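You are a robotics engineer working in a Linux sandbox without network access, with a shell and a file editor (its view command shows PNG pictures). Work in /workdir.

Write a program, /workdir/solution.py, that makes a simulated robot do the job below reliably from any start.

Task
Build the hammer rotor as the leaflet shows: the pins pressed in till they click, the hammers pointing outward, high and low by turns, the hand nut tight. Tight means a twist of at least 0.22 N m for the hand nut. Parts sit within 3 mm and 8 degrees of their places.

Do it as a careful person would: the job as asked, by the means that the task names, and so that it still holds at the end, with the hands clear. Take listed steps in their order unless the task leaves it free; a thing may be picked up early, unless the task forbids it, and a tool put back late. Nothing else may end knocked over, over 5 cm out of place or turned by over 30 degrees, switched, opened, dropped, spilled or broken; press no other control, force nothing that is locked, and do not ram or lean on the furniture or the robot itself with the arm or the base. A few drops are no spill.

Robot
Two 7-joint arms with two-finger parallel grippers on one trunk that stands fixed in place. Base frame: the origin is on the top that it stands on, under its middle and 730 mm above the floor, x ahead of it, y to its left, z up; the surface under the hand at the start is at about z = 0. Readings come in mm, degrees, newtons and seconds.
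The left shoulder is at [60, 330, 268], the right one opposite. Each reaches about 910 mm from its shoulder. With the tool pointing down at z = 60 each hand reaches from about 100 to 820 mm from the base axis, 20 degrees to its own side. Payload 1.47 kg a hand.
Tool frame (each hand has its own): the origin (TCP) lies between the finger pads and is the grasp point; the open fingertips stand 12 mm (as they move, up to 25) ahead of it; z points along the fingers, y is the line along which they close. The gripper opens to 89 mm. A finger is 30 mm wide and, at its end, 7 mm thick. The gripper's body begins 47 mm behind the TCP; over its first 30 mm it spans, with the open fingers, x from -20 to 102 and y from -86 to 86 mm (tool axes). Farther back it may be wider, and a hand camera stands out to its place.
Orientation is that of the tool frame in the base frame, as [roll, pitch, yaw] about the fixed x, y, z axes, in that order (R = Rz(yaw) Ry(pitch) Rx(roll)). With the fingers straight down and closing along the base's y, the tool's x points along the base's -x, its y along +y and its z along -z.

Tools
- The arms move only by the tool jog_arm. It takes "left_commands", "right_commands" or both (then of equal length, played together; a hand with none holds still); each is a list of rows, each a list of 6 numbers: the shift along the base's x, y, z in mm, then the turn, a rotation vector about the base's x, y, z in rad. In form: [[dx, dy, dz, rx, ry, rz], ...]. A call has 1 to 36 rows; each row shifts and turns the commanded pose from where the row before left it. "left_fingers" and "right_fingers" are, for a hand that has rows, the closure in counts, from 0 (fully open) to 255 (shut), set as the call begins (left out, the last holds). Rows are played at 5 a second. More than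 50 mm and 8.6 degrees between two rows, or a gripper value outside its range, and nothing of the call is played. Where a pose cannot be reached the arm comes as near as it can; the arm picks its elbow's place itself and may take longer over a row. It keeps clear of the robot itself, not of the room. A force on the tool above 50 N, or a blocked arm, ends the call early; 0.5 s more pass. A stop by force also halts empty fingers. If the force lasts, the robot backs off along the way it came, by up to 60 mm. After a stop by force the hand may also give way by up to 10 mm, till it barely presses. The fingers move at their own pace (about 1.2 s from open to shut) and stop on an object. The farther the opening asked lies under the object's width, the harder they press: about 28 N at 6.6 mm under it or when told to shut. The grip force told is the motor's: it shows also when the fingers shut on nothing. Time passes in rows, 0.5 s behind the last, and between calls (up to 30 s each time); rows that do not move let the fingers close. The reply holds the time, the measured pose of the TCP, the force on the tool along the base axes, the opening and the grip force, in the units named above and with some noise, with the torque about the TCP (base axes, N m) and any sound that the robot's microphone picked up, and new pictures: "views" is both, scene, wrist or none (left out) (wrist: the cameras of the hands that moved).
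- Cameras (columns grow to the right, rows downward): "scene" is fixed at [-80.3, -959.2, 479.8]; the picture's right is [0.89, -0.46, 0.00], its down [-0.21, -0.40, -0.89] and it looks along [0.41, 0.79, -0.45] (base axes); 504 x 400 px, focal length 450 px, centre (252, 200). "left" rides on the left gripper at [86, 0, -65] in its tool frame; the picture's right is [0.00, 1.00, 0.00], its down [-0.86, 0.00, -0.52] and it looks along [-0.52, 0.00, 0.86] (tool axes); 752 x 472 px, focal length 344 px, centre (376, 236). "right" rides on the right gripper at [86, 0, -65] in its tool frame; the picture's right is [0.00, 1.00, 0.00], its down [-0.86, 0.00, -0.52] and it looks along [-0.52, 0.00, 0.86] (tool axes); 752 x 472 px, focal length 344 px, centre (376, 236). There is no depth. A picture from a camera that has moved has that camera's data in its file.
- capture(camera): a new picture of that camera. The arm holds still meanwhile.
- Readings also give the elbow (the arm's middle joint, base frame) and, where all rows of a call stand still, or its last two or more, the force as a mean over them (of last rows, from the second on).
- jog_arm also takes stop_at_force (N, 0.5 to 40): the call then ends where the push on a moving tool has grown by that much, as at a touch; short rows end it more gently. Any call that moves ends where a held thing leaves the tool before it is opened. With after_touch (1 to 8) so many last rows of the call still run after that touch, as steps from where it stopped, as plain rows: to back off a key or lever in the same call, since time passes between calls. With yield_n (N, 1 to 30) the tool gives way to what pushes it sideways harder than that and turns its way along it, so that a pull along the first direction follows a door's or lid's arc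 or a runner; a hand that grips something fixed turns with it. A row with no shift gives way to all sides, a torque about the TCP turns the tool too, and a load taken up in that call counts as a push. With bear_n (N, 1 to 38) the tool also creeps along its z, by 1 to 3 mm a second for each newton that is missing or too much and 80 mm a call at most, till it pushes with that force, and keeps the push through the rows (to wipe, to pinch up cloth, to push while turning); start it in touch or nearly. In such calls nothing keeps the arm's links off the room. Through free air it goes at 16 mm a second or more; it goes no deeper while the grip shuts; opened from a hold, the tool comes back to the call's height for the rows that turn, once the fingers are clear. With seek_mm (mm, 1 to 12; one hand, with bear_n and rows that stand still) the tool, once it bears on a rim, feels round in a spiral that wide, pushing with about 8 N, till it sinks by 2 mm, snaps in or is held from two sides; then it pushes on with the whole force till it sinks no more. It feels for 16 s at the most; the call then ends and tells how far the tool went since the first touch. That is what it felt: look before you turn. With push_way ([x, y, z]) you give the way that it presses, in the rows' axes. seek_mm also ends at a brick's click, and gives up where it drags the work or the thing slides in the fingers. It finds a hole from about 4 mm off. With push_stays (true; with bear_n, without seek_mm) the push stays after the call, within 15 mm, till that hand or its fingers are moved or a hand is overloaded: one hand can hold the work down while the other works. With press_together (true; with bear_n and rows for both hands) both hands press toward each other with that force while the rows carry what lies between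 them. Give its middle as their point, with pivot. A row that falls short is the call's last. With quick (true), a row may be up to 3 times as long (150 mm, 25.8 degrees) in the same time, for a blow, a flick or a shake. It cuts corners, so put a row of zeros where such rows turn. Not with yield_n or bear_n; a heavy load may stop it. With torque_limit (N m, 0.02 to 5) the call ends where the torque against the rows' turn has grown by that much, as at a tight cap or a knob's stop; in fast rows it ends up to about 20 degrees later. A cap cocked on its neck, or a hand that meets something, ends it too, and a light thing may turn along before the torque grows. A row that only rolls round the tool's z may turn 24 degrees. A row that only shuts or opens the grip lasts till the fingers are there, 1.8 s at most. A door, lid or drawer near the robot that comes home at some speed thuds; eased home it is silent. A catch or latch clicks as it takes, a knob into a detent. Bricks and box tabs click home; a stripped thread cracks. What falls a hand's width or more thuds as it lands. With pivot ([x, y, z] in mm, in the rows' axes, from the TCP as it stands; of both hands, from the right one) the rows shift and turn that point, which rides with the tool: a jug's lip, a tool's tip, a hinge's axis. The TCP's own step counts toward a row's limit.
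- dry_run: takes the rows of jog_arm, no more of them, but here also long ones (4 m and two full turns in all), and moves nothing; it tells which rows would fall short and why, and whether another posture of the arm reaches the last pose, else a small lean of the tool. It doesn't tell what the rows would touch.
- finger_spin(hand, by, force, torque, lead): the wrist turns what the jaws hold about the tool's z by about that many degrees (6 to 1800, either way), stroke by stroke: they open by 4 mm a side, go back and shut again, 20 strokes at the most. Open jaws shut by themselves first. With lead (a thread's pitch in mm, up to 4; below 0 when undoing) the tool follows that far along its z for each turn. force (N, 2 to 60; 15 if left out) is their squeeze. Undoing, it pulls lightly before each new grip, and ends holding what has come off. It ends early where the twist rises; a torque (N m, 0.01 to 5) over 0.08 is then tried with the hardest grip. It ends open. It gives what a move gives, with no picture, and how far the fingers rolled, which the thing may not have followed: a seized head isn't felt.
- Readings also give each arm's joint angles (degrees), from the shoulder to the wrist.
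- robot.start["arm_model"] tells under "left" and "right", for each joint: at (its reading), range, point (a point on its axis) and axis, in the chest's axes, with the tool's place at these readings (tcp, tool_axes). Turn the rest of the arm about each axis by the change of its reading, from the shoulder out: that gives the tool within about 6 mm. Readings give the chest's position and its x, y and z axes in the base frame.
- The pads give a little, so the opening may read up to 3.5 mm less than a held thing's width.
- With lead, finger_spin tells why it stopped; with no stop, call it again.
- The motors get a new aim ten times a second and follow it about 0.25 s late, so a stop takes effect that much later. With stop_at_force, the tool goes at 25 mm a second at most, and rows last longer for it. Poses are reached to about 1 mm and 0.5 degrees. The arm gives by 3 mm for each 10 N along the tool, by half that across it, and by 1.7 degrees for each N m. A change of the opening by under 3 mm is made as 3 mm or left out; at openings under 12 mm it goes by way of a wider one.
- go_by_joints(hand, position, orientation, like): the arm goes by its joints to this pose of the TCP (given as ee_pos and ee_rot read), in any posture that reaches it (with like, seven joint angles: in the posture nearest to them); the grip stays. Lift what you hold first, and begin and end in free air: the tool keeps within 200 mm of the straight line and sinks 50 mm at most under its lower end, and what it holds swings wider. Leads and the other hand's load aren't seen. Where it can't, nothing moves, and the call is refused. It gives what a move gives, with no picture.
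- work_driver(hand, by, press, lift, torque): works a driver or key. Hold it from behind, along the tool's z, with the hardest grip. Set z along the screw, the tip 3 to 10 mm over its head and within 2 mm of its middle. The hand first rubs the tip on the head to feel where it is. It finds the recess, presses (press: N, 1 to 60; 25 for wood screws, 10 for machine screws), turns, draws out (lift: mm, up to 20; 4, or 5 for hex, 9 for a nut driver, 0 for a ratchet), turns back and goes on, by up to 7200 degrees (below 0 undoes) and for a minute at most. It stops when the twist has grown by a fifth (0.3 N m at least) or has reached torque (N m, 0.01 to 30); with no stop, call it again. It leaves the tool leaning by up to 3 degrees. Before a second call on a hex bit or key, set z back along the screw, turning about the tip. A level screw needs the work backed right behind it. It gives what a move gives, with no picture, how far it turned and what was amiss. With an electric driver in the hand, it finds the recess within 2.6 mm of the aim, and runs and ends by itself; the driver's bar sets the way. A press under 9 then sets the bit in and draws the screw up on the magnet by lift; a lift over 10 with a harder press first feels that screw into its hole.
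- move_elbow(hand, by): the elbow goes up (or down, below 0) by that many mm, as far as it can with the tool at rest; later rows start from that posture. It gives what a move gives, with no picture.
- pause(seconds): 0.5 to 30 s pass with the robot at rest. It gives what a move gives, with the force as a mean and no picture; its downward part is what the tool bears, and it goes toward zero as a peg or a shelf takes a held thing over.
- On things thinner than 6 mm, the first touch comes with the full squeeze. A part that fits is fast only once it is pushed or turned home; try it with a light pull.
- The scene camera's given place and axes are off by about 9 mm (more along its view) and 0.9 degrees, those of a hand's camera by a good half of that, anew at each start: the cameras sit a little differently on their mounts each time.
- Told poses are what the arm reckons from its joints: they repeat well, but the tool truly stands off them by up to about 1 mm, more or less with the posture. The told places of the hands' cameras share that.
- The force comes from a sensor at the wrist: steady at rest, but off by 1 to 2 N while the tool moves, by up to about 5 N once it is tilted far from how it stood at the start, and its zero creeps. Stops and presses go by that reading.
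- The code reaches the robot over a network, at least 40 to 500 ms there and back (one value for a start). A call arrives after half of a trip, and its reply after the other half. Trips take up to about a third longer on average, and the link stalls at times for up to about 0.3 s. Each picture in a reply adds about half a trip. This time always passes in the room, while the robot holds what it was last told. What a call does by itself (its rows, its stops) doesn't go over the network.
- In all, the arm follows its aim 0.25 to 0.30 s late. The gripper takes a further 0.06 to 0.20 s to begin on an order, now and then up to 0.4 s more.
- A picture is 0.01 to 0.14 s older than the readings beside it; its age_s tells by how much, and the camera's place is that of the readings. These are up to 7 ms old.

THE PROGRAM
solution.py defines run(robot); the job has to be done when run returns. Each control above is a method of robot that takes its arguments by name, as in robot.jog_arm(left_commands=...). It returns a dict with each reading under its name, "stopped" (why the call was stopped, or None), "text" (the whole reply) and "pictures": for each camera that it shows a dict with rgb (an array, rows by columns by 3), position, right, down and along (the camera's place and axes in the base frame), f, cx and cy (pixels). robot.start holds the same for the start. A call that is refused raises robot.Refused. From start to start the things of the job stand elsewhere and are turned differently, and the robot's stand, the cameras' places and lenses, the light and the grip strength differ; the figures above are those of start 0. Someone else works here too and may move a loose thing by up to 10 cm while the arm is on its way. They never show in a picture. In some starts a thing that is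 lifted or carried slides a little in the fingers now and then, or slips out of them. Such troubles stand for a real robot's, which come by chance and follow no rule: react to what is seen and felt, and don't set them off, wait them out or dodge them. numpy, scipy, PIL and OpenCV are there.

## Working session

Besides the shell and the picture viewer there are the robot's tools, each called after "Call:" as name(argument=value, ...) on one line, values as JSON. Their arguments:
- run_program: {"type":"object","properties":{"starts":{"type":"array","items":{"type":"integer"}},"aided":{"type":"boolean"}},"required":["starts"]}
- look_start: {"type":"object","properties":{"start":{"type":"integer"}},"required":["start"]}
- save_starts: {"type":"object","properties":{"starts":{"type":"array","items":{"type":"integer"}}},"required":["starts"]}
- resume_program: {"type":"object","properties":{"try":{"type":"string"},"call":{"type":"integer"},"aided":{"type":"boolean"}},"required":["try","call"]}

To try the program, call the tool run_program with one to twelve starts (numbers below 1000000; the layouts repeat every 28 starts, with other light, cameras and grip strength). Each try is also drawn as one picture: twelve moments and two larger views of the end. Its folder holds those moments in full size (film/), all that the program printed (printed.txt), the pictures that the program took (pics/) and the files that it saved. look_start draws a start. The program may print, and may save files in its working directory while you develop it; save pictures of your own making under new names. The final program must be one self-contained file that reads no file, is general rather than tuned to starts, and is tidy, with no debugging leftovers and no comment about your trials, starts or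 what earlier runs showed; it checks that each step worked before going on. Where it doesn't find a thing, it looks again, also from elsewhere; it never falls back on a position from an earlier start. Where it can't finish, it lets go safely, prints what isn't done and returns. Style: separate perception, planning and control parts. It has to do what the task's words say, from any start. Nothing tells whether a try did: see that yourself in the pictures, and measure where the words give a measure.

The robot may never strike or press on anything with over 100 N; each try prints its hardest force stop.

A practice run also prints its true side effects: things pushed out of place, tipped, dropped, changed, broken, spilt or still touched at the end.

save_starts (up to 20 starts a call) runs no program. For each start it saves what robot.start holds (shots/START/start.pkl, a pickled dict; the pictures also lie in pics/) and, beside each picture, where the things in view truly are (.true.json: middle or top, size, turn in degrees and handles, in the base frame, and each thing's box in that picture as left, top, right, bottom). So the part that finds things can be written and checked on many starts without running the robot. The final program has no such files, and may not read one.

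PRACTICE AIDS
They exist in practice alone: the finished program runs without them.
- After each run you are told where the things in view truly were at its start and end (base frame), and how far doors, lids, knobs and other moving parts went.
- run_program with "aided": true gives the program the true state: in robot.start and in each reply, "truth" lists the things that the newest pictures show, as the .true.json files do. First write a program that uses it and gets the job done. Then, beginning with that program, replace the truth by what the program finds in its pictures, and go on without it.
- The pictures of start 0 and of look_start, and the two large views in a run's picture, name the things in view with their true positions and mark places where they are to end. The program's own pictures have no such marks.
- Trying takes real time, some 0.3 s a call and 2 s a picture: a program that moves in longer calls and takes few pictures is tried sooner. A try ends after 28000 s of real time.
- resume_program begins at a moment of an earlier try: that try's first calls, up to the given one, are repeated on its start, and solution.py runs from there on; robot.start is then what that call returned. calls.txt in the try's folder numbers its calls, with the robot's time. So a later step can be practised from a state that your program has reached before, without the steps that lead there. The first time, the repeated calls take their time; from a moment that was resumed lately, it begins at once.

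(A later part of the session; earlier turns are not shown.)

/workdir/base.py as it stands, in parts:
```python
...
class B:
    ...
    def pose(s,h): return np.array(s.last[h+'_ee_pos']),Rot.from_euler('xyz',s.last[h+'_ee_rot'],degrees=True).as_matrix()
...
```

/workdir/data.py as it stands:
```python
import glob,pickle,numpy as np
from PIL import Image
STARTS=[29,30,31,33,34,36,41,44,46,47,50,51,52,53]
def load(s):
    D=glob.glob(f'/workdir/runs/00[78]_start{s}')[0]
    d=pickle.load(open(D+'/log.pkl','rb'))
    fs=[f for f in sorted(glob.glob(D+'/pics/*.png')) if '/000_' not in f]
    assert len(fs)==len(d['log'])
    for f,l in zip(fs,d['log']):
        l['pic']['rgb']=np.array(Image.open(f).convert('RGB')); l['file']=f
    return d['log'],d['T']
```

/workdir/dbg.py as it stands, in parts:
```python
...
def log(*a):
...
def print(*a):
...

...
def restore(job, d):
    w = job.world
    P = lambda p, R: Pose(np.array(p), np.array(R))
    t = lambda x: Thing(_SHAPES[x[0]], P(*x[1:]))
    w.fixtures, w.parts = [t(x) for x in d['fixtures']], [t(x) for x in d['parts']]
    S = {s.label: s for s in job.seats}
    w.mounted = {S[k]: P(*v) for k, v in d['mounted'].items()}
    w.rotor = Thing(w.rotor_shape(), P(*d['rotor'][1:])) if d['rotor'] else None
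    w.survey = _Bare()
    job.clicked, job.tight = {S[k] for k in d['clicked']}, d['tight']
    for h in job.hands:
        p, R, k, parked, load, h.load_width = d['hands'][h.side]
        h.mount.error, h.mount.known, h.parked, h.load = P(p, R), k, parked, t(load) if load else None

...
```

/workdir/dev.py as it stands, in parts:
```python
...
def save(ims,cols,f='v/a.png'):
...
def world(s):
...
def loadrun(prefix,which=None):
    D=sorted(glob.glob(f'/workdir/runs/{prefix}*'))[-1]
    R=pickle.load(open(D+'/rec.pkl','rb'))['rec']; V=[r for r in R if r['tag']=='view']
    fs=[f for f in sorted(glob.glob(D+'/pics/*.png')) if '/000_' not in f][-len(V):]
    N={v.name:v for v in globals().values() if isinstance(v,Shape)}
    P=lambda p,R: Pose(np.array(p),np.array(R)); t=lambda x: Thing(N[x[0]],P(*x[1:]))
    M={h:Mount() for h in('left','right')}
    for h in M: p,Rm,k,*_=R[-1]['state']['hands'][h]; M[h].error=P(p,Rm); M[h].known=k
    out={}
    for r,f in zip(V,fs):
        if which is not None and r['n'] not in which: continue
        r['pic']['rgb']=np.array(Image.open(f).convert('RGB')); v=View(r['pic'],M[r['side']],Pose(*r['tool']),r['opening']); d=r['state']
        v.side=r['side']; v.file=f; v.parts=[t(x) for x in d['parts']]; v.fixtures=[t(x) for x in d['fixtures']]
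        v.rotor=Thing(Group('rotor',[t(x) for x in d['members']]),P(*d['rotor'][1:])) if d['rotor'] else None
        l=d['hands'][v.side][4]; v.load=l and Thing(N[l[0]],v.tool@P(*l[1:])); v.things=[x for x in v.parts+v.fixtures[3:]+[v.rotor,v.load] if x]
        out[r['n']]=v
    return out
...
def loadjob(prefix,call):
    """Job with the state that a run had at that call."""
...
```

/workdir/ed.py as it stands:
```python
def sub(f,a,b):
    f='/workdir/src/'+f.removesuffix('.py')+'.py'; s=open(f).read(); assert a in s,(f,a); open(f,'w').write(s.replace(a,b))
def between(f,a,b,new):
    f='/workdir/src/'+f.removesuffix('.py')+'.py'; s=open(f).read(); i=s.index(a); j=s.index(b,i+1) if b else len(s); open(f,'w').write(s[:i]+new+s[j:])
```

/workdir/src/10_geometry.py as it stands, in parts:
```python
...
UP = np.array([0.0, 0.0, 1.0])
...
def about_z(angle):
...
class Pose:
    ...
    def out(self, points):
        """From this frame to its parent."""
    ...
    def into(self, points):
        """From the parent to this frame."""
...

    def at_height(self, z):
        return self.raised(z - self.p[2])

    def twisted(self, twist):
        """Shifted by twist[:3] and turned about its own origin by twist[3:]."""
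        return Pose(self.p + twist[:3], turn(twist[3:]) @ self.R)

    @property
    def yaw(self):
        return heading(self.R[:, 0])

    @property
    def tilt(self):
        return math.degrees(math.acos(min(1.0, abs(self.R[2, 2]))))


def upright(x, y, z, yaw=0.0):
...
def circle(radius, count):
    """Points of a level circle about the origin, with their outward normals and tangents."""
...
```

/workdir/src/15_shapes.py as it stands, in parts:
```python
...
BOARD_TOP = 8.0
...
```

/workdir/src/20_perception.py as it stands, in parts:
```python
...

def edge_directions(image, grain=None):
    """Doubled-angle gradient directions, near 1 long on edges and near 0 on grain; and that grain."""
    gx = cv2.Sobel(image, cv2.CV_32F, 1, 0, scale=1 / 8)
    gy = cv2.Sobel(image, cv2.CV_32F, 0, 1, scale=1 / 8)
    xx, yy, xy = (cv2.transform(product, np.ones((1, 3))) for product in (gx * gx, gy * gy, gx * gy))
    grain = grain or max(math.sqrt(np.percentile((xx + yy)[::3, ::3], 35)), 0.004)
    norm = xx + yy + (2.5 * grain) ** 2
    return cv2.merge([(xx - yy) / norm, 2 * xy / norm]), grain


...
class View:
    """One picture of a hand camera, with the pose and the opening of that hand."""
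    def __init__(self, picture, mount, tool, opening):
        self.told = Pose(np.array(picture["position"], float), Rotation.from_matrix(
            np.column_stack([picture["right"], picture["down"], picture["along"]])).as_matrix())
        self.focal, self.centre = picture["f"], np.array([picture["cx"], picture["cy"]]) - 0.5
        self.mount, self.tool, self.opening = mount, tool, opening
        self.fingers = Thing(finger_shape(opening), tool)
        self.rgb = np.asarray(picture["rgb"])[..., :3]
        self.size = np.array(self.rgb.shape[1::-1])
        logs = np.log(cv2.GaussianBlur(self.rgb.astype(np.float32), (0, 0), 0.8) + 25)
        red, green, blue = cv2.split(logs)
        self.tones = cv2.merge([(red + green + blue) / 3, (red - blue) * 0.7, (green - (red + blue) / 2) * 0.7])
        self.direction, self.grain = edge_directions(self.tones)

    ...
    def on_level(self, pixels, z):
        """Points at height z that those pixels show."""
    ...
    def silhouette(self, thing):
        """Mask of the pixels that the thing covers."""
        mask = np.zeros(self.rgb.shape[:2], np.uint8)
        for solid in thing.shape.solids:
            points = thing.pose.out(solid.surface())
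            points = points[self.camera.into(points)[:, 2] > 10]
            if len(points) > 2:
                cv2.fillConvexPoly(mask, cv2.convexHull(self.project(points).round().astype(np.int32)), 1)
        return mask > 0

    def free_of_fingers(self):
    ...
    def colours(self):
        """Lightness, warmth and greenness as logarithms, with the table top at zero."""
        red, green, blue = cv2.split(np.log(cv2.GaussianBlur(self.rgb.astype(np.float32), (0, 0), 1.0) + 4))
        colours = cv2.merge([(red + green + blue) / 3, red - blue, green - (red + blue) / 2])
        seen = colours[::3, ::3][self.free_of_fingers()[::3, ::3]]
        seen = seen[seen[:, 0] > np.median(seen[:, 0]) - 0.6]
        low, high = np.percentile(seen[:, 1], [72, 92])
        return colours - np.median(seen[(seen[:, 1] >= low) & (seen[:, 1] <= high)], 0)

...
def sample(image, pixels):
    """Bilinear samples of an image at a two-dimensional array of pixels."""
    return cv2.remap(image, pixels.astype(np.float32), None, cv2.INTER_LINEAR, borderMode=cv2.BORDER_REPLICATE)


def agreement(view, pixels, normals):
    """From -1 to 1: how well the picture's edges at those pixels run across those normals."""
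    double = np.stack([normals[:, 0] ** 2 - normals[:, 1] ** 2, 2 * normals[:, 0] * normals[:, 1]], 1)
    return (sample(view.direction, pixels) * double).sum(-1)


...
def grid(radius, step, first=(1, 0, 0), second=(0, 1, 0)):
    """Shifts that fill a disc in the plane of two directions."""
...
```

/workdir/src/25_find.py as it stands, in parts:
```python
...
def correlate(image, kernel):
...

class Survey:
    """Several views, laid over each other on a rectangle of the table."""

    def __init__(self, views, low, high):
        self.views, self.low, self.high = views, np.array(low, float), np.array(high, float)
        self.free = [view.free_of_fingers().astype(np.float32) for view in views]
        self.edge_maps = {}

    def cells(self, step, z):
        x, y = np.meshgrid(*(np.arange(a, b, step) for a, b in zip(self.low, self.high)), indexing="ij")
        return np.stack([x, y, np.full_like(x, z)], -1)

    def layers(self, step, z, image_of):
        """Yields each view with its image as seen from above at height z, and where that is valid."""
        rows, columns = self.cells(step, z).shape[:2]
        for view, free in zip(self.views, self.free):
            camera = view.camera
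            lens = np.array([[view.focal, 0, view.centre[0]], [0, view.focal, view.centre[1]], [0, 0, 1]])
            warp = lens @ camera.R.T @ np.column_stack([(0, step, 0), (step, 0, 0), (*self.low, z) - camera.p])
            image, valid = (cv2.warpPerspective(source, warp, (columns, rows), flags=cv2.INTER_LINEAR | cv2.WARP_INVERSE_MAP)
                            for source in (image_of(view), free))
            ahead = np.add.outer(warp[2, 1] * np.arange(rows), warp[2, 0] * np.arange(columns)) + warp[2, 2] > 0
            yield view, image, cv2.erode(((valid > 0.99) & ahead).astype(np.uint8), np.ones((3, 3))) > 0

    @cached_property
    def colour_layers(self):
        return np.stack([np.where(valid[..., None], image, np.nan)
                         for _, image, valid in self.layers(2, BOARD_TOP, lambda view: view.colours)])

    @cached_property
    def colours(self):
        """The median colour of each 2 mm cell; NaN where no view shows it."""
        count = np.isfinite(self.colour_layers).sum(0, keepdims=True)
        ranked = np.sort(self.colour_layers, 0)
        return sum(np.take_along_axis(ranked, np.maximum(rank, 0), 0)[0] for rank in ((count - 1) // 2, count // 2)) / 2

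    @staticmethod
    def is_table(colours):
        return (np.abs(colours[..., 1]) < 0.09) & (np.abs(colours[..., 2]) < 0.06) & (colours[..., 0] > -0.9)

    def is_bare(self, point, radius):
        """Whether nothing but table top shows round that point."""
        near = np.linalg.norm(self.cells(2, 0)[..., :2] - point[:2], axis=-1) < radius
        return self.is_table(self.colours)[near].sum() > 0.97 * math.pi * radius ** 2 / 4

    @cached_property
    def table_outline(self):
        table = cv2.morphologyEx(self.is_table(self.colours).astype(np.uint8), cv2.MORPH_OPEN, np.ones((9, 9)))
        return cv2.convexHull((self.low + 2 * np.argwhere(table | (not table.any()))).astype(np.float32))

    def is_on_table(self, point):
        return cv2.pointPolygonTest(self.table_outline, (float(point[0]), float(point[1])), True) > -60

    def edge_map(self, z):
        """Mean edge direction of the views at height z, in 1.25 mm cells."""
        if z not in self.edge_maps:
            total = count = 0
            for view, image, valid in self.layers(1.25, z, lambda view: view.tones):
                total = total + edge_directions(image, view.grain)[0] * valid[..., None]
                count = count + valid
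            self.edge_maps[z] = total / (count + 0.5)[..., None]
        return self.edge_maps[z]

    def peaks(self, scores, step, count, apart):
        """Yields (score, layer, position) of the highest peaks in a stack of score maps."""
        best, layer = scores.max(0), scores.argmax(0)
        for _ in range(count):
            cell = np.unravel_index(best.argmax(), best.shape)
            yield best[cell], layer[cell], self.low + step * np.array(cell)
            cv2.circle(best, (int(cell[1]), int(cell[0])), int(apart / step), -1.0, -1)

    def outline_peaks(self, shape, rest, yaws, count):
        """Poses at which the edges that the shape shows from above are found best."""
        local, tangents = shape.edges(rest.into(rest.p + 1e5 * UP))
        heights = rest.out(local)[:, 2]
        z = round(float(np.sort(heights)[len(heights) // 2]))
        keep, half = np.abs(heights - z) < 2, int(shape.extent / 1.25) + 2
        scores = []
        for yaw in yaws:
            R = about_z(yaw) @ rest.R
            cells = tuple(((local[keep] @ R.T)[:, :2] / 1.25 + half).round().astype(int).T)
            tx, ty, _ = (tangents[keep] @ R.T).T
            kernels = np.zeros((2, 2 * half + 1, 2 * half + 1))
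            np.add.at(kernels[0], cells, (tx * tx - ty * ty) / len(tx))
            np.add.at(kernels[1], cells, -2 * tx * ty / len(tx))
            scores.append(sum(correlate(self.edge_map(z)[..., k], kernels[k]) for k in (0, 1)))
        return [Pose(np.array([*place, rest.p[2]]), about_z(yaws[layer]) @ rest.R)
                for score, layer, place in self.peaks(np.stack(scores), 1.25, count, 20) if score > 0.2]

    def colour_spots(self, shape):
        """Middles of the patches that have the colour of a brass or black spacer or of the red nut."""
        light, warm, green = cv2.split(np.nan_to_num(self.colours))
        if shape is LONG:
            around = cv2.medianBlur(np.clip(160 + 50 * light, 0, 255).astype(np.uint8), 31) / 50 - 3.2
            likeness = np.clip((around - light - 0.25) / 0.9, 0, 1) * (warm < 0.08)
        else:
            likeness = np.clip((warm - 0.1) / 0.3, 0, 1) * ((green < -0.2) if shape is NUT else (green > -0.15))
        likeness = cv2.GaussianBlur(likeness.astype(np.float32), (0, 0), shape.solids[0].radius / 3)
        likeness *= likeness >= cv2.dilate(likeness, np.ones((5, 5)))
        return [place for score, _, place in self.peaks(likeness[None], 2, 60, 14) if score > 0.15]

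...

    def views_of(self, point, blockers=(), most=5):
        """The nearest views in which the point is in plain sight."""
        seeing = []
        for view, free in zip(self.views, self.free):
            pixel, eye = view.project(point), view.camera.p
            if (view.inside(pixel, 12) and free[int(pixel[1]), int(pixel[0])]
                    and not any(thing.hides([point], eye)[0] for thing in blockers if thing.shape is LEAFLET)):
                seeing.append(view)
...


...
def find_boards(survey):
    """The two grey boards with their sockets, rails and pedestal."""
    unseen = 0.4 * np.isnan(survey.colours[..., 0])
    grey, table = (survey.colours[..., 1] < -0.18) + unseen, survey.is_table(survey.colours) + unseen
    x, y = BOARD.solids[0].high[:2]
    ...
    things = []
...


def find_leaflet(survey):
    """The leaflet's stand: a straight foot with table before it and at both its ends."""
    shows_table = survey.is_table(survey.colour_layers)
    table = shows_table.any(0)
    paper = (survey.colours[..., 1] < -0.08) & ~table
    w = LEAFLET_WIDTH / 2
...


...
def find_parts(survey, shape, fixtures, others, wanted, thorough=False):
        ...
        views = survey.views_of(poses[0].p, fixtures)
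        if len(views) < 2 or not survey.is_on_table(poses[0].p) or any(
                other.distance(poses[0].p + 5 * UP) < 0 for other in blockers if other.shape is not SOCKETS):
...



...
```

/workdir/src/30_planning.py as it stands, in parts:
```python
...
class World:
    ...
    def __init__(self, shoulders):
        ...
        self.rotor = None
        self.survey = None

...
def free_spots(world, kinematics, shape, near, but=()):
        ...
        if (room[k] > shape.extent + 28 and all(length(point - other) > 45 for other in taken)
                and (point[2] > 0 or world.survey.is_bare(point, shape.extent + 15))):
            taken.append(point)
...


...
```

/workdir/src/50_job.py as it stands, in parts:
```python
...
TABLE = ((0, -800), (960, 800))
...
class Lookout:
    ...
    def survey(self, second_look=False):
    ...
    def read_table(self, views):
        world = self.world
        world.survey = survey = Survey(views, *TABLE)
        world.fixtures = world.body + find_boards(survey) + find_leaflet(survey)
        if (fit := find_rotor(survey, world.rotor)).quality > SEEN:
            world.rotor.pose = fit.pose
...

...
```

```bash
cd /workdir && cp -r src src_bak3 && python3 - <<'E'
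from ed import *
sub('20_perception','''def edge_directions(image, grain=None):''','''# From the logarithms of red, green and blue to lightness, warmth and greenness, kept as 16-bit integers.
TONES = np.array([[1 / 3, 1 / 3, 1 / 3], [0.7, 0, -0.7], [-0.35, 0.7, -0.35]])
TONE_UNIT = 4096


def edge_directions(image, grain=None):''')
sub('20_perception','''    gx = cv2.Sobel(image, cv2.CV_32F, 1, 0, scale=1 / 8)
    gy = cv2.Sobel(image, cv2.CV_32F, 0, 1, scale=1 / 8)
    xx, yy, xy = (cv2.transform(product, np.ones((1, 3))) for product in (gx * gx, gy * gy, gx * gy))''',
'''    gx = cv2.Sobel(image, cv2.CV_32F, 1, 0, scale=1 / 8 / TONE_UNIT)
    gy = cv2.Sobel(image, cv2.CV_32F, 0, 1, scale=1 / 8 / TONE_UNIT)
    xx, yy, xy = (cv2.transform(a * b, np.ones((1, 3))) for a, b in ((gx, gx), (gy, gy), (gx, gy)))''')
between('20_perception','''        self.rgb = np.asarray''','''    @property
    def camera''','''        rgb = cv2.GaussianBlur(np.asarray(picture["rgb"], np.float32)[..., :3], (0, 0), 0.8)
        self.size = np.array(rgb.shape[1::-1])
        self.tones = cv2.transform(np.log(rgb + 25), TONE_UNIT * TONES).astype(np.int16)
        direction, self.grain = edge_directions(self.tones)
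        self.direction = (128.5 + 127 * direction).astype(np.uint8)

''')
sub('20_perception','np.zeros(self.rgb.shape[:2], np.uint8)','np.zeros(self.tones.shape[:2], np.uint8)')
sub('20_perception','''    @cached_property
    def colours(self):''','''    def colours(self):''')
sub('20_perception','''        red, green, blue = cv2.split(np.log(cv2.GaussianBlur(self.rgb.astype(np.float32), (0, 0), 1.0) + 4))''',
'''        rgb = np.exp(cv2.transform(self.tones.astype(np.float32), np.linalg.inv(TONE_UNIT * TONES))) - 25
        red, green, blue = cv2.split(np.log(cv2.GaussianBlur(rgb, (0, 0), 0.6) + 4))''')
sub('20_perception','''    return cv2.remap(image, pixels.astype(np.float32), None, cv2.INTER_LINEAR, borderMode=cv2.BORDER_REPLICATE)''',
'''    samples = cv2.remap(image, pixels.astype(np.float32), None, cv2.INTER_LINEAR, borderMode=cv2.BORDER_REPLICATE)
    return samples.astype(np.float32)''')
sub('20_perception','''    return (sample(view.direction, pixels) * double).sum(-1)''','''    return ((sample(view.direction, pixels) - 128) * (double / 127).astype(np.float32)).sum(-1)''')

between('25_find','class Survey:','    def peaks(self','''class Survey:
    """Several views, laid over each other on a rectangle of the table."""

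    def __init__(self, views, low, high):
        self.views, self.low, self.high = views, np.array(low, float), np.array(high, float)
        self.free = [255 * view.free_of_fingers().astype(np.uint8) for view in views]

    def cell_counts(self, step):
        return tuple(int(count) for count in np.ceil((self.high - self.low) / step))

    def layers(self, step, z, image_of, reach=math.inf):
        """Yields each view, the window of cells that it covers at height z, its image there, and where that is valid."""
        for view, free in zip(self.views, self.free):
            camera = view.camera
            corners = view.on_level(view.size * np.array([[0, 0], [0, 1], [1, 0], [1, 1]]), z)[:, :2]
            corners = (np.clip(corners, camera.p[:2] - reach, camera.p[:2] + reach) - self.low) / step
            first, last = np.clip([corners.min(0), corners.max(0)], 0, self.cell_counts(step)).astype(int)
            rows, columns = map(int, last - first)
            if min(rows, columns) < 4:
                continue
            lens = np.array([[view.focal, 0, view.centre[0]], [0, view.focal, view.centre[1]], [0, 0, 1]])
            origin = (*(self.low + step * first), z) - camera.p
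            warp = lens @ camera.R.T @ np.column_stack([(0, step, 0), (step, 0, 0), origin])
            image, valid = (cv2.warpPerspective(source, warp, (columns, rows), flags=cv2.INTER_LINEAR | cv2.WARP_INVERSE_MAP)
                            for source in (image_of(view), free))
            yield view, tuple(map(slice, first, last)), image, cv2.erode(valid, np.ones((3, 3))) == 255

    @cached_property
    def colour_maps(self):
        """For each 2 mm cell its median colour (NaN where no view shows it), and whether any view shows table there."""
        stack = np.full((len(self.views), *self.cell_counts(2), 3), 127, np.int8)
        count, table = np.zeros(self.cell_counts(2), int), np.zeros(self.cell_counts(2), bool)
        for layer, (_, window, image, valid) in zip(stack, self.layers(2, BOARD_TOP, View.colours)):
            layer[window][valid] = np.clip(np.round(50 * image[valid]), -126, 126)
            count[window] += valid
            table[window] |= valid & is_table(image)
        stack.sort(0)
        middle = sum(np.take_along_axis(stack, rank[None, ..., None], 0)[0] / np.float32(100)
                     for rank in ((count - 1) // 2, count // 2))
        return np.where(count[..., None] > 0, middle, np.nan), table

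    @property
    def colours(self):
        return self.colour_maps[0]

    @cached_property
    def table(self):
        return TableTop(is_table(self.colours), self.low)

    def edge_map(self, z):
        """Mean edge direction of the views at height z, in 1.25 mm cells."""
        total = np.zeros((*self.cell_counts(1.25), 2), np.float32)
        count = np.full((*self.cell_counts(1.25), 1), 0.5, np.float32)
        for view, window, image, valid in self.layers(1.25, z, lambda view: view.tones, 480):
            total[window] += edge_directions(image, view.grain)[0] * valid[..., None]
            count[window] += valid[..., None]
        return total / count

''')
sub('25_find','''class Survey:''','''def is_table(colours):
    return (np.abs(colours[..., 1]) < 0.095) & (np.abs(colours[..., 2]) < 0.065) & (colours[..., 0] > -0.9)


class TableTop:
    """Where the table top was seen, in 2 mm cells from the corner low."""

    def __init__(self, bare, low):
        self.bare, self.low = bare, low
        wide = cv2.morphologyEx(bare.astype(np.uint8), cv2.MORPH_OPEN, np.ones((9, 9)))
        self.outline = cv2.convexHull((low + 2 * np.argwhere(wide | (not wide.any()))).astype(np.float32))

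    def is_bare(self, point, radius):
        """Whether nothing but table top shows round that point."""
        cells = ((point[:2] + grid(radius, 2)[:, :2] - self.low) / 2).round().astype(int)
        return np.all((cells >= 0) & (cells < self.bare.shape)) and self.bare[tuple(cells.T)].mean() > 0.97

    def bears(self, point):
        return cv2.pointPolygonTest(self.outline, (float(point[0]), float(point[1])), True) > -60


class Survey:''')
between('25_find','    def peaks(self','    def colour_spots','''    def peaks(self, score_maps, step, count, apart):
        """Yields (score, number of the map, position) of the highest peaks in a series of score maps."""
        best, layer = np.full(self.cell_counts(step), -1, np.float32), np.zeros(self.cell_counts(step), np.uint8)
        for number, scores in enumerate(score_maps):
            layer[scores > best] = number
            np.maximum(best, scores, out=best)
        for _ in range(count):
            cell = np.unravel_index(best.argmax(), best.shape)
            yield best[cell], layer[cell], self.low + step * np.array(cell)
            cv2.circle(best, (int(cell[1]), int(cell[0])), int(apart / step), -1.0, -1)

    def outline_peaks(self, shape, rest, yaws, count):
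        """Poses at which the edges that the shape shows from above are found best."""
        local, tangents = shape.edges(rest.into(rest.p + 1e5 * UP))
        heights = rest.out(local)[:, 2]
        z = np.sort(heights)[len(heights) // 2]
        keep, half = np.abs(heights - z) < 2, int(shape.extent / 1.25) + 2
        edges = cv2.split(self.edge_map(z))

        def scores(yaw):
            R = about_z(yaw) @ rest.R
            cells = tuple(((local[keep] @ R.T)[:, :2] / 1.25 + half).round().astype(int).T)
            tx, ty, _ = (tangents[keep] @ R.T).T
            kernels = np.zeros((2, 2 * half + 1, 2 * half + 1))
            np.add.at(kernels[0], cells, (tx * tx - ty * ty) / len(tx))
            np.add.at(kernels[1], cells, -2 * tx * ty / len(tx))
            return sum(map(correlate, edges, kernels))

        return [Pose(np.array([*place, rest.p[2]]), about_z(yaws[layer]) @ rest.R)
                for score, layer, place in self.peaks(map(scores, yaws), 1.25, count, 20) if score > 0.2]

''')
sub('25_find','self.peaks(likeness[None], 2, 60, 14)','self.peaks([likeness], 2, 60, 14)')
between('25_find','''        scores = []
        for yaw in yaws:
            x, y, _ = np.moveaxis''','    def views_of','''
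        def scores(yaw):
            x, y, _ = np.moveaxis(cells @ about_z(yaw), -1, 0)
            kernels = [(x >= x0) & (x <= x1) & (y >= y0) & (y <= y1) for _, x0, x1, y0, y1 in regions]
            return math.prod(correlate(mask[::2, ::2], kernel / kernel.sum()) for (mask, *_), kernel in zip(regions, kernels))

        return [(score, upright(*place, 0, yaws[layer]))
                for score, layer, place in self.peaks(map(scores, yaws), 4, count, apart)]

''')
sub('25_find','survey.is_table(survey.colours) + unseen','is_table(survey.colours) + unseen')
sub('25_find','''    shows_table = survey.is_table(survey.colour_layers)
    table = shows_table.any(0)
    paper = (survey.colours[..., 1] < -0.08) & ~table''','''    colours, table = survey.colour_maps
    paper = (colours[..., 1] < -0.08) & ~table''')
sub('25_find','survey.is_on_table(','survey.table.bears(')
sub('30_planning','self.survey = None','self.table = None')
sub('30_planning','world.survey.is_bare','world.table.is_bare')
sub('50_job','''        world.survey = survey = Survey(views, *TABLE)
''','''        survey = Survey(views, *TABLE)
        world.table = survey.table
''')
E
sed -i 's/w.survey = _Bare()/w.table = _Bare()/' dbg.py
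sed -i "s/v.side=r\['side'\]; v.file=f;/v.side=r['side']; v.file=f; v.rgb=r['pic']['rgb']; v.truth=r.get('truth');/" dev.py
cat > t15.py <<'E'
from dev import *
import resource
rss=lambda t: print(t,resource.getrusage(0).ru_maxrss//1024,round(time.process_time(),1))
run=sys.argv[1]; call=int(sys.argv[2])
job=loadjob(run,call); rss('job'); V=list(loadrun(run,list(range(0,54))).values())[:16]
for v in V: del v.rgb
rss('views %d'%len(V))
s=Survey(V,*TABLE); s.colours; rss('colours'); find_boards(s); rss('boards'); find_leaflet(s); rss('leaflet')
im=np.nan_to_num(s.colours); Image.fromarray(np.clip(128+np.stack([im[...,0]*60+im[...,1]*150,im[...,0]*60+im[...,2]*150,im[...,0]*60-im[...,1]*150],-1),0,255).astype('uint8')[::-1,::-1]).save('v/a.png')
del s
job.lookout.read_table(V); rss('read')
for p in job.world.fixtures[3:]+job.world.parts: print(p.shape.name,p.pose.p.round(1),round(p.pose.tilt),end='; ')
E
python3 t15.py 020_start25 86
```

```text
job 88 0.7
views 15 173 1.5
colours 192 2.3
boards 192 4.7
leaflet 192 9.2
read 199 47.8
board [222.1  24.    0. ] 0; sockets [222.1  24.    0. ] 0; board [772.2 -19.4   0. ] 0; rails [772.2 -19.4   0. ] 0; pedestal [772.2 -19.4   0. ] 0; leaflet [98.  18.8  0. ] 61; rotor disc [482.7  26.   20. ] 0; hammer [ 745.6 -110.3   19. ] 0; hammer [ 801.3 -110.1   19. ] 0; hammer [ 689.7 -110.5   19. ] 0; hammer [ 857.  -109.6   19. ] 0; washer [843.1   0.2  17. ] 0; hand nut [880.7 110.1  16. ] 0; short spacer [ 189.6 -282.5    5. ] 0; short spacer [ 109.5 -113.5    9.9] 42; pin [340.6  84.1   6.1] 88; pin [337.2  80.4  -0.4] 90; pin [651.8  96.4   4.9] 90; 
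```

View /workdir/v/a.png

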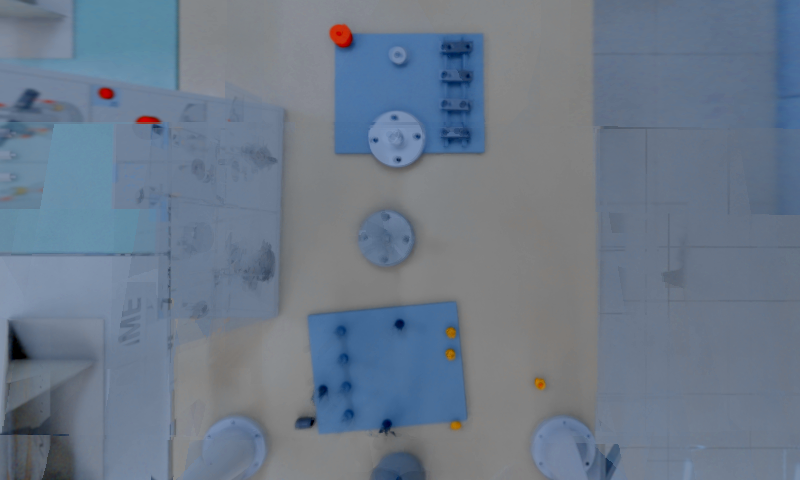

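```bash
cd /workdir && python3 tab.py | sed -n '41,56p' | cut -c1-420; ls shots | tr '\n' ' '; cat data.py | head -30; cat mont.py
```

```text
== 20 L [425, 181, 272] -180 R [346, -184, 333] -180 [0.0, 0.1, 268.2]
  pin(450,284,43); long(381,163,23)(382,259,23)(507,247,23)(545,92,10 y-96 T90); hammer(233,-301,19 y5)(248,-468,19 y7); disc(414,-276,20); hub(360,-93,53 y-102); washer(356,-444,17); short(96,180,5)(173,75,5)(224,235,13)(228,313,13)
== 21 L [404, 514, 358] 180 R [389, 42, 304] 180 [0.1, 0.0, 267.9]
  pin(450,534,43); long(315,561,23)(329,343,23)(396,334,23)(495,377,23); hammer(279,-85,19 y4)(291,-252,19 y6); disc(454,-27,19 y-132 T7); hub(437,174,53 y99); washer(400,-231,17); short(219,380,13)(233,341,13)(234,446,13)(272,520,13)
== 22 L [415, 204, 284] -180 R [428, -176, 304] -180 [-0.1, 0.0, 267.9]
  pin(450,334,43); long(308,398,10 y6 T90)(365,265,23)(408,346,23)(414,152,23); hammer(232,-293,19 y3)(240,-461,19 y5); disc(381,-238,19 y58 T7); hub(452,-28,53 y-120); washer(350,-441,17); short(190,219,5)(203,153,10 y81 T90)(245,343,13)(277,284,13)
== 23 L [444, 131, 254] 180 R [390, -250, 335] -180 [0.1, 0.2, 268.2]
  pin(454,227,43); long(316,222,23)(320,178,23)(395,224,23)(468,108,23); hammer(233,-418,19 y16)(280,-579,19 y18); disc(397,-324,19 y-47 T8); hub(392,-87,53 y-131); washer(382,-534,17); short(219,110,13)(236,273,13)(253,208,13)(267,34,10 y-10 T90)
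== 24 L [360, 154, 346] -180 R [406, -223, 286] 180 [0.1, 0.1, 267.9]
  pin(450,234,43); long(322,192,23)(434,-1,10 y-177 T90)(532,43,10 y84 T90)(542,264,10 y-82 T90); hammer(255,-376,19 y0)(256,-432,19 y-3); disc(400,-414,20); hub(355,-109,53 y-63); washer(366,-529,17); short(163,237,5)(174,28,5)(278,87,13)(284,172,13)
== 25 L [418, 199, 273] -180 R [419, -197, 302] 180 [-0.1, -0.0, 268.0]
  pin(130,101,43)(185,106,43); long(111,24,23)(114,188,10 y-175 T90)(180,153,23)(311,-1,23); hammer(690,-110,19 y90)(858,-109,19 y92); disc(679,5,20); hub(482,26,53 y177); washer(843,1,17); short(189,-283,5)(252,-102,13)(296,-103,13)
== 26 L [362, 151, 333] -180 R [333, -206, 347] -180 [0.0, 0.1, 268.0]
  pin(456,220,43); long(323,228,23)(361,277,10 y173 T90)(430,96,23)(513,250,23); hammer(279,-541,19 y1)(283,-373,19 y-1); disc(455,-388,20); hub(399,-85,53 y-169); washer(390,-529,17); short(122,92,5)(181,63,5)(226,228,13)(281,120,13)
== 27 L [397, 238, 294] -180 R [446, -124, 285] 180 [-0.1, 0.3, 268.0]
  pin(462,120,43)(462,288,43); long(340,260,23)(353,315,23)(385,271,23)(421,176,23); hammer(284,-489,19 y2)(285,-321,19 y0); disc(430,-361,20); hub(385,-144,53 y-49); washer(394,-476,17); short(206,322,5)
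0 1 10 11 12 13 14 15 16 17 18 19 2 20 21 22 23 24 25 26 27 3 4 5 6 7 8 9 import glob,pickle,numpy as np
from PIL import Image
STARTS=[29,30,31,33,34,36,41,44,46,47,50,51,52,53]
def load(s):
    D=glob.glob(f'/workdir/runs/00[78]_start{s}')[0]
    d=pickle.load(open(D+'/log.pkl','rb'))
    fs=[f for f in sorted(glob.glob(D+'/pics/*.png')) if '/000_' not in f]
    assert len(fs)==len(d['log'])
    for f,l in zip(fs,d['log']):
        l['pic']['rgb']=np.array(Image.open(f).convert('RGB')); l['file']=f
    return d['log'],d['T']
import sys
from PIL import Image
# usage: mont.py out cols scale rot files...
out,cols,sc,rot=sys.argv[1],int(sys.argv[2]),float(sys.argv[3]),int(sys.argv[4])
ims=[]
for f in sys.argv[5:]:
    box=None
    if '@' in f: f,b=f.split('@'); box=tuple(map(int,b.split(',')))
    m=Image.open(f).convert('RGB').rotate(rot)
    if box: m=m.crop(box)
    ims.append(m.resize((int(m.width*sc),int(m.height*sc)),Image.LANCZOS))
w=max(m.width for m in ims);h=max(m.height for m in ims)
W=Image.new('RGB',(w*cols,h*((len(ims)+cols-1)//cols)))
for i,m in enumerate(ims): W.paste(m,((i%cols)*w,(i//cols)*h))
W.save(out)
```

```bash
cd /workdir; grep -l finger_spin runs/*/calls.txt | tr '\n' ' '; grep -h "finger_spin" runs/*/log.txt | cut -c1-420 | head -8
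```

```text
runs/015_start0/calls.txt 1 t735 cpu1 finger_spin {'hand': 'right', 'by': 360, 'lead': 1.5, 'force': 15, 'torque': 0.3} [386.8, -169.0, 130.8] [-179.8, 0.2, 41.0] F [-0.1, -0.4, -0.2] T [0.07, -0.01, 0.0] w 58.1 0.1 q [-77, 42, 107, 143, -47, 62, 21] ez494  | fingers rolled: 360.0 strokes: 4
3 t766 cpu2 finger_spin {'hand': 'right', 'by': 360, 'lead': 1.5, 'force': 15, 'torque': 0.3} [386.2, -169.5, 129.4] [-179.7, 0.2, 40.6] F [-0.3, -0.2, -0.2] T [0.04, -0.05, 0.0] w 58.1 0.0 q [-74, 48, 105, 143, -52, 66, 25] ez473  | fingers rolled: 360.0 strokes: 4
5 t796 cpu2 finger_spin {'hand': 'right', 'by': 360, 'lead': 1.5, 'force': 15, 'torque': 0.3} [386.8, -169.0, 127.8] [-179.4, 0.6, 40.5] F [-0.2, -0.4, -0.1] T [0.06, -0.03, 0.0] w 58.1 0.1 q [-74, 48, 105, 142, -51, 66, 25] ez473  | fingers rolled: 360.0 strokes: 4
7 t827 cpu2 finger_spin {'hand': 'right', 'by': 360, 'lead': 1.5, 'force': 15, 'torque': 0.3} [387.6, -168.7, 126.0] [-178.8, 1.2, 40.3] F [-0.3, -0.1, -0.1] T [0.03, -0.04, 0.0] w 58.1 0.1 q [-73, 48, 104, 142, -51, 66, 25] ez473  | fingers rolled: 360.0 strokes: 4
9 t858 cpu2 finger_spin {'hand': 'right', 'by': 360, 'lead': 1.5, 'force': 15, 'torque': 0.3} [387.0, -169.1, 124.9] [-178.3, 1.8, 40.6] F [-0.1, 0.1, -0.1] T [0.0, -0.01, 0.01] w 58.1 0.0 q [-72, 48, 103, 141, -50, 66, 24] ez474  | fingers rolled: 360.0 strokes: 4
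11 t888 cpu2 finger_spin {'hand': 'right', 'by': 360, 'lead': 1.5, 'force': 15, 'torque': 0.3} [387.1, -169.6, 122.8] [-177.6, 2.2, 39.7] F [-0.4, -0.1, -0.1] T [0.02, -0.06, 0.0] w 58.1 0.2 q [-72, 47, 102, 141, -49, 65, 24] ez477  | fingers rolled: 360.0 strokes: 4
13 t924 cpu2 finger_spin {'hand': 'right', 'by': 360, 'lead': 1.5, 'force': 15, 'torque': 0.3} [386.6, -163.9, 124.8] [-178.0, 2.2, 49.7] F [-0.2, 0.1, 0.1] T [0.0, -0.03, 0.0] w 58.1 0.0 q [-70, 48, 102, 140, -50, 67, 16] ez471 STOP | fingers rolled: 163.0 strokes: 5 stopped: the twist at the wrist rose to the torque asked for
```

```bash
cd /workdir && ./lg 020_start82 | awk '/done hand nut/,0' | grep -v bear_n | sed -E 's/ez[0-9]+//; s/stopped in row/row/; s/\(.*hand\).*//' | cut -c1-170 | sed -n '1,24p'
```

```text
== mark 394 done hand nut wall1250
396 t890 {right 19 f100} [401.1 -84.4 166.2] [179.8 0.0 15.8] F [0.2 0.2 0.0] T [-0.03 0.02 -0.01] w 54.5 0.1   | 
397 t890 {right 1 views: wrist} [401.1 -84.4 166.2] [179.8 0.0 15.7] F [0.2 0.3 0.2] T [-0.04 0.02 -0.01] w 54.5 0.1   | 
  # track rotor [0.  0.1 0. ] [ 0.   0.  -0.1] q0.63 n614 TRUE-est [-0.4  0.6  0. ] y-169.0 T0
398 t893 {right 9 stop_at_force: 6} [401.3 -84.3 131.1] [179.8 0.1 15.8] F [0.4 0.4 0.5] T [-0.06 0.05 -0.01] w 54.5 0.0   | 
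399 t896 {right 1 f255} [400.9 -85.3 130.9] [179.8 -0.1 15.7] F [-1.0 -2.1 1.7] T [-0.15 0.08 0.01] w 40.0 22.5   | 
400 t898 {right 7 torque_limit: 0.09 f255} [400.2 -86.3 130.7] [179.8 -0.3 -94.7] F [-3.5 -4.5 2.7] T [-0.11 -0.01 0.03] w 40.0 22.4   | 
401 t899 {right 1 f115} [400.2 -86.2 130.6] [179.8 -0.3 -94.9] F [0.2 0.5 0.3] T [-0.08 0.02 -0.01] w 48.8 0.1   | 
402 t902 {right 7} [400.9 -84.5 130.5] [-180.0 0.2 15.9] F [0.4 0.3 0.1] T [-0.05 0.05 -0.01] w 48.8 0.0   | 
403 t904 {right 7 torque_limit: 0.09 f255} [399.9 -86.3 130.2] [-179.9 -0.2 -94.7] F [-1.4 -1.8 1.2] T [-0.06 0.02 0.02] w 39.2 22.4   | 
404 t906 {right 1 f115} [400.6 -85.5 130.3] [-179.9 -0.2 -94.2] F [0.4 0.2 0.3] T [-0.04 0.05 -0.02] w 48.4 0.1   | 
405 t908 {right 7} [400.9 -84.8 129.9] [-179.8 0.2 15.9] F [0.1 0.5 0.2] T [-0.06 0.0 -0.02] w 48.4 0.0   | 
406 t911 {right 7 torque_limit: 0.09 f255} [399.9 -86.4 130.4] [-179.9 -0.4 -94.7] F [-0.7 -3.0 1.8] T [-0.09 0.05 0.03] w 39.2 23.1   | 
407 t912 {right 1 f115} [400.4 -85.6 130.5] [-179.7 0.1 -94.2] F [0.3 0.4 0.2] T [-0.06 0.03 -0.02] w 48.4 0.1   | 
408 t914 {right 7} [401.2 -84.8 130.1] [-179.8 0.1 16.1] F [0.2 0.5 0.0] T [-0.07 0.02 -0.01] w 48.4 0.0   | 
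409 t917 {right 7 torque_limit: 0.09 f255} [400.0 -86.5 129.8] [-179.9 0.0 -94.6] F [-1.6 -1.7 1.4] T [-0.03 0.01 0.02] w 40.0 22.9   | 
410 t918 {right 1 f115} [400.9 -85.0 129.4] [-179.9 0.0 -94.1] F [0.3 0.3 0.2] T [-0.05 0.03 -0.01] w 49.2 0.0   | 
411 t921 {right 7} [400.8 -84.7 129.2] [-180.0 0.0 16.1] F [0.2 0.5 0.4] T [-0.06 0.01 -0.02] w 49.2 0.0   | 
412 t924 {right 7 torque_limit: 0.09 f255} [400.0 -86.5 128.9] [179.9 -0.2 -94.8] F [-1.4 -2.1 1.6] T [-0.05 0.0 0.02] w 39.2 22.6   | 
413 t925 {right 1 f115} [400.7 -85.5 128.9] [179.9 -0.2 -94.3] F [0.4 0.4 0.2] T [-0.04 0.05 -0.02] w 48.4 0.0   | 
414 t927 {right 7} [400.8 -84.6 128.8] [-179.9 0.2 16.0] F [0.2 0.5 0.2] T [-0.07 0.03 -0.02] w 48.4 0.1   | 
415 t930 {right 7 torque_limit: 0.09 f255} [400.0 -86.7 128.5] [-180.0 -0.1 -94.6] F [-1.3 -1.9 1.8] T [-0.08 0.02 0.03] w 39.2 22.6   | 
416 t931 {right 1 f115} [400.5 -85.2 128.4] [-180.0 -0.1 -94.6] F [0.4 0.4 0.2] T [-0.06 0.05 -0.01] w 48.4 0.1   | 
417 t934 {right 7} [400.7 -84.9 128.4] [179.9 0.0 16.1] F [0.4 0.3 0.4] T [-0.06 0.06 -0.01] w 48.4 0.0   | 
```

```bash
cd /workdir && cat > t16.py <<'E'
from dev import *
import pickle
for run in ('020_start59','020_start80'):
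    R=pickle.load(open(f'runs/{run}/rec.pkl','rb'))['rec']
    print(run,[(r['n'],r['tag']) for r in R if r['tag']!='view' and 'holding' not in r['tag']]); print([r['n'] for r in R if r['tag']=='view'][-40:])
    ns=[r['n'] for r in R if r['tag']=='view'][-34:]
    V=loadrun(run,ns); T={}
    for v in V.values():
        for t in v.truth: T[t['name']+str(np.round(t['centre'],-1))]=t
    print('; '.join('%s %s T%s'%(t['name'],np.round(t['centre']).astype(int).tolist(),t.get('tilt')) for t in T.values()))
    s=Survey(list(V.values())[:18],(50,-650),(650,450))
    im=np.nan_to_num(s.colours); Image.fromarray(np.clip(128+np.stack([im[...,0]*90+im[...,1]*100,im[...,0]*90+im[...,2]*100,im[...,0]*90-im[...,1]*100],-1),0,255).astype('uint8')[::-1,::-1]).resize((1100,600),Image.BICUBIC).save(f'v/{run}.png')
E
python3 t16.py; python3 mont.py v/a.png 1 1 0 v/020_start59.png v/020_start80.png
```

```text
020_start59 [(86, 'drops'), (221, 'set down'), (234, 'set down'), (267, 'set down'), (305, 'set down'), (347, 'dropped'), (457, 'read'), (457, 'end')]
[273, 285, 297, 308, 318, 328, 340, 350, 353, 356, 359, 365, 368, 371, 374, 377, 380, 383, 388, 391, 394, 397, 400, 403, 406, 409, 412, 415, 418, 421, 424, 429, 432, 437, 440, 443, 446, 449, 454, 457]
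rotor hub [359, -87, 53] T0; short spacer [429, 20, 5] T0; mill hammer [281, -246, 12] T0; long spacer [438, 66, 15] T180; long spacer [406, 47, 10] T90; mill hammer [244, -296, 19] T0; short spacer [238, 195, 13] T0; short spacer [347, 142, 13] T0; mill hammer [264, -54, 4] T0; long spacer [381, -76, 33] T0; long spacer [585, 159, 10] T90; mill hammer [235, -441, 19] T0; short spacer [245, 124, 10] T37; rotor disc [350, -164, 25] T14; rotor washer [356, -211, 13] T166; hammer pin [406, 192, 43] T0; mill hammer [400, -213, 12] T18
020_start80 [(86, 'drops'), (189, 'set down'), (246, 'set down'), (259, 'set down'), (333, 'dropped'), (445, 'read'), (445, 'end')]
[272, 284, 294, 306, 316, 319, 331, 338, 341, 344, 347, 350, 353, 356, 359, 362, 365, 368, 373, 376, 379, 382, 385, 388, 391, 394, 397, 403, 406, 409, 412, 417, 420, 425, 428, 431, 434, 437, 442, 445]
```

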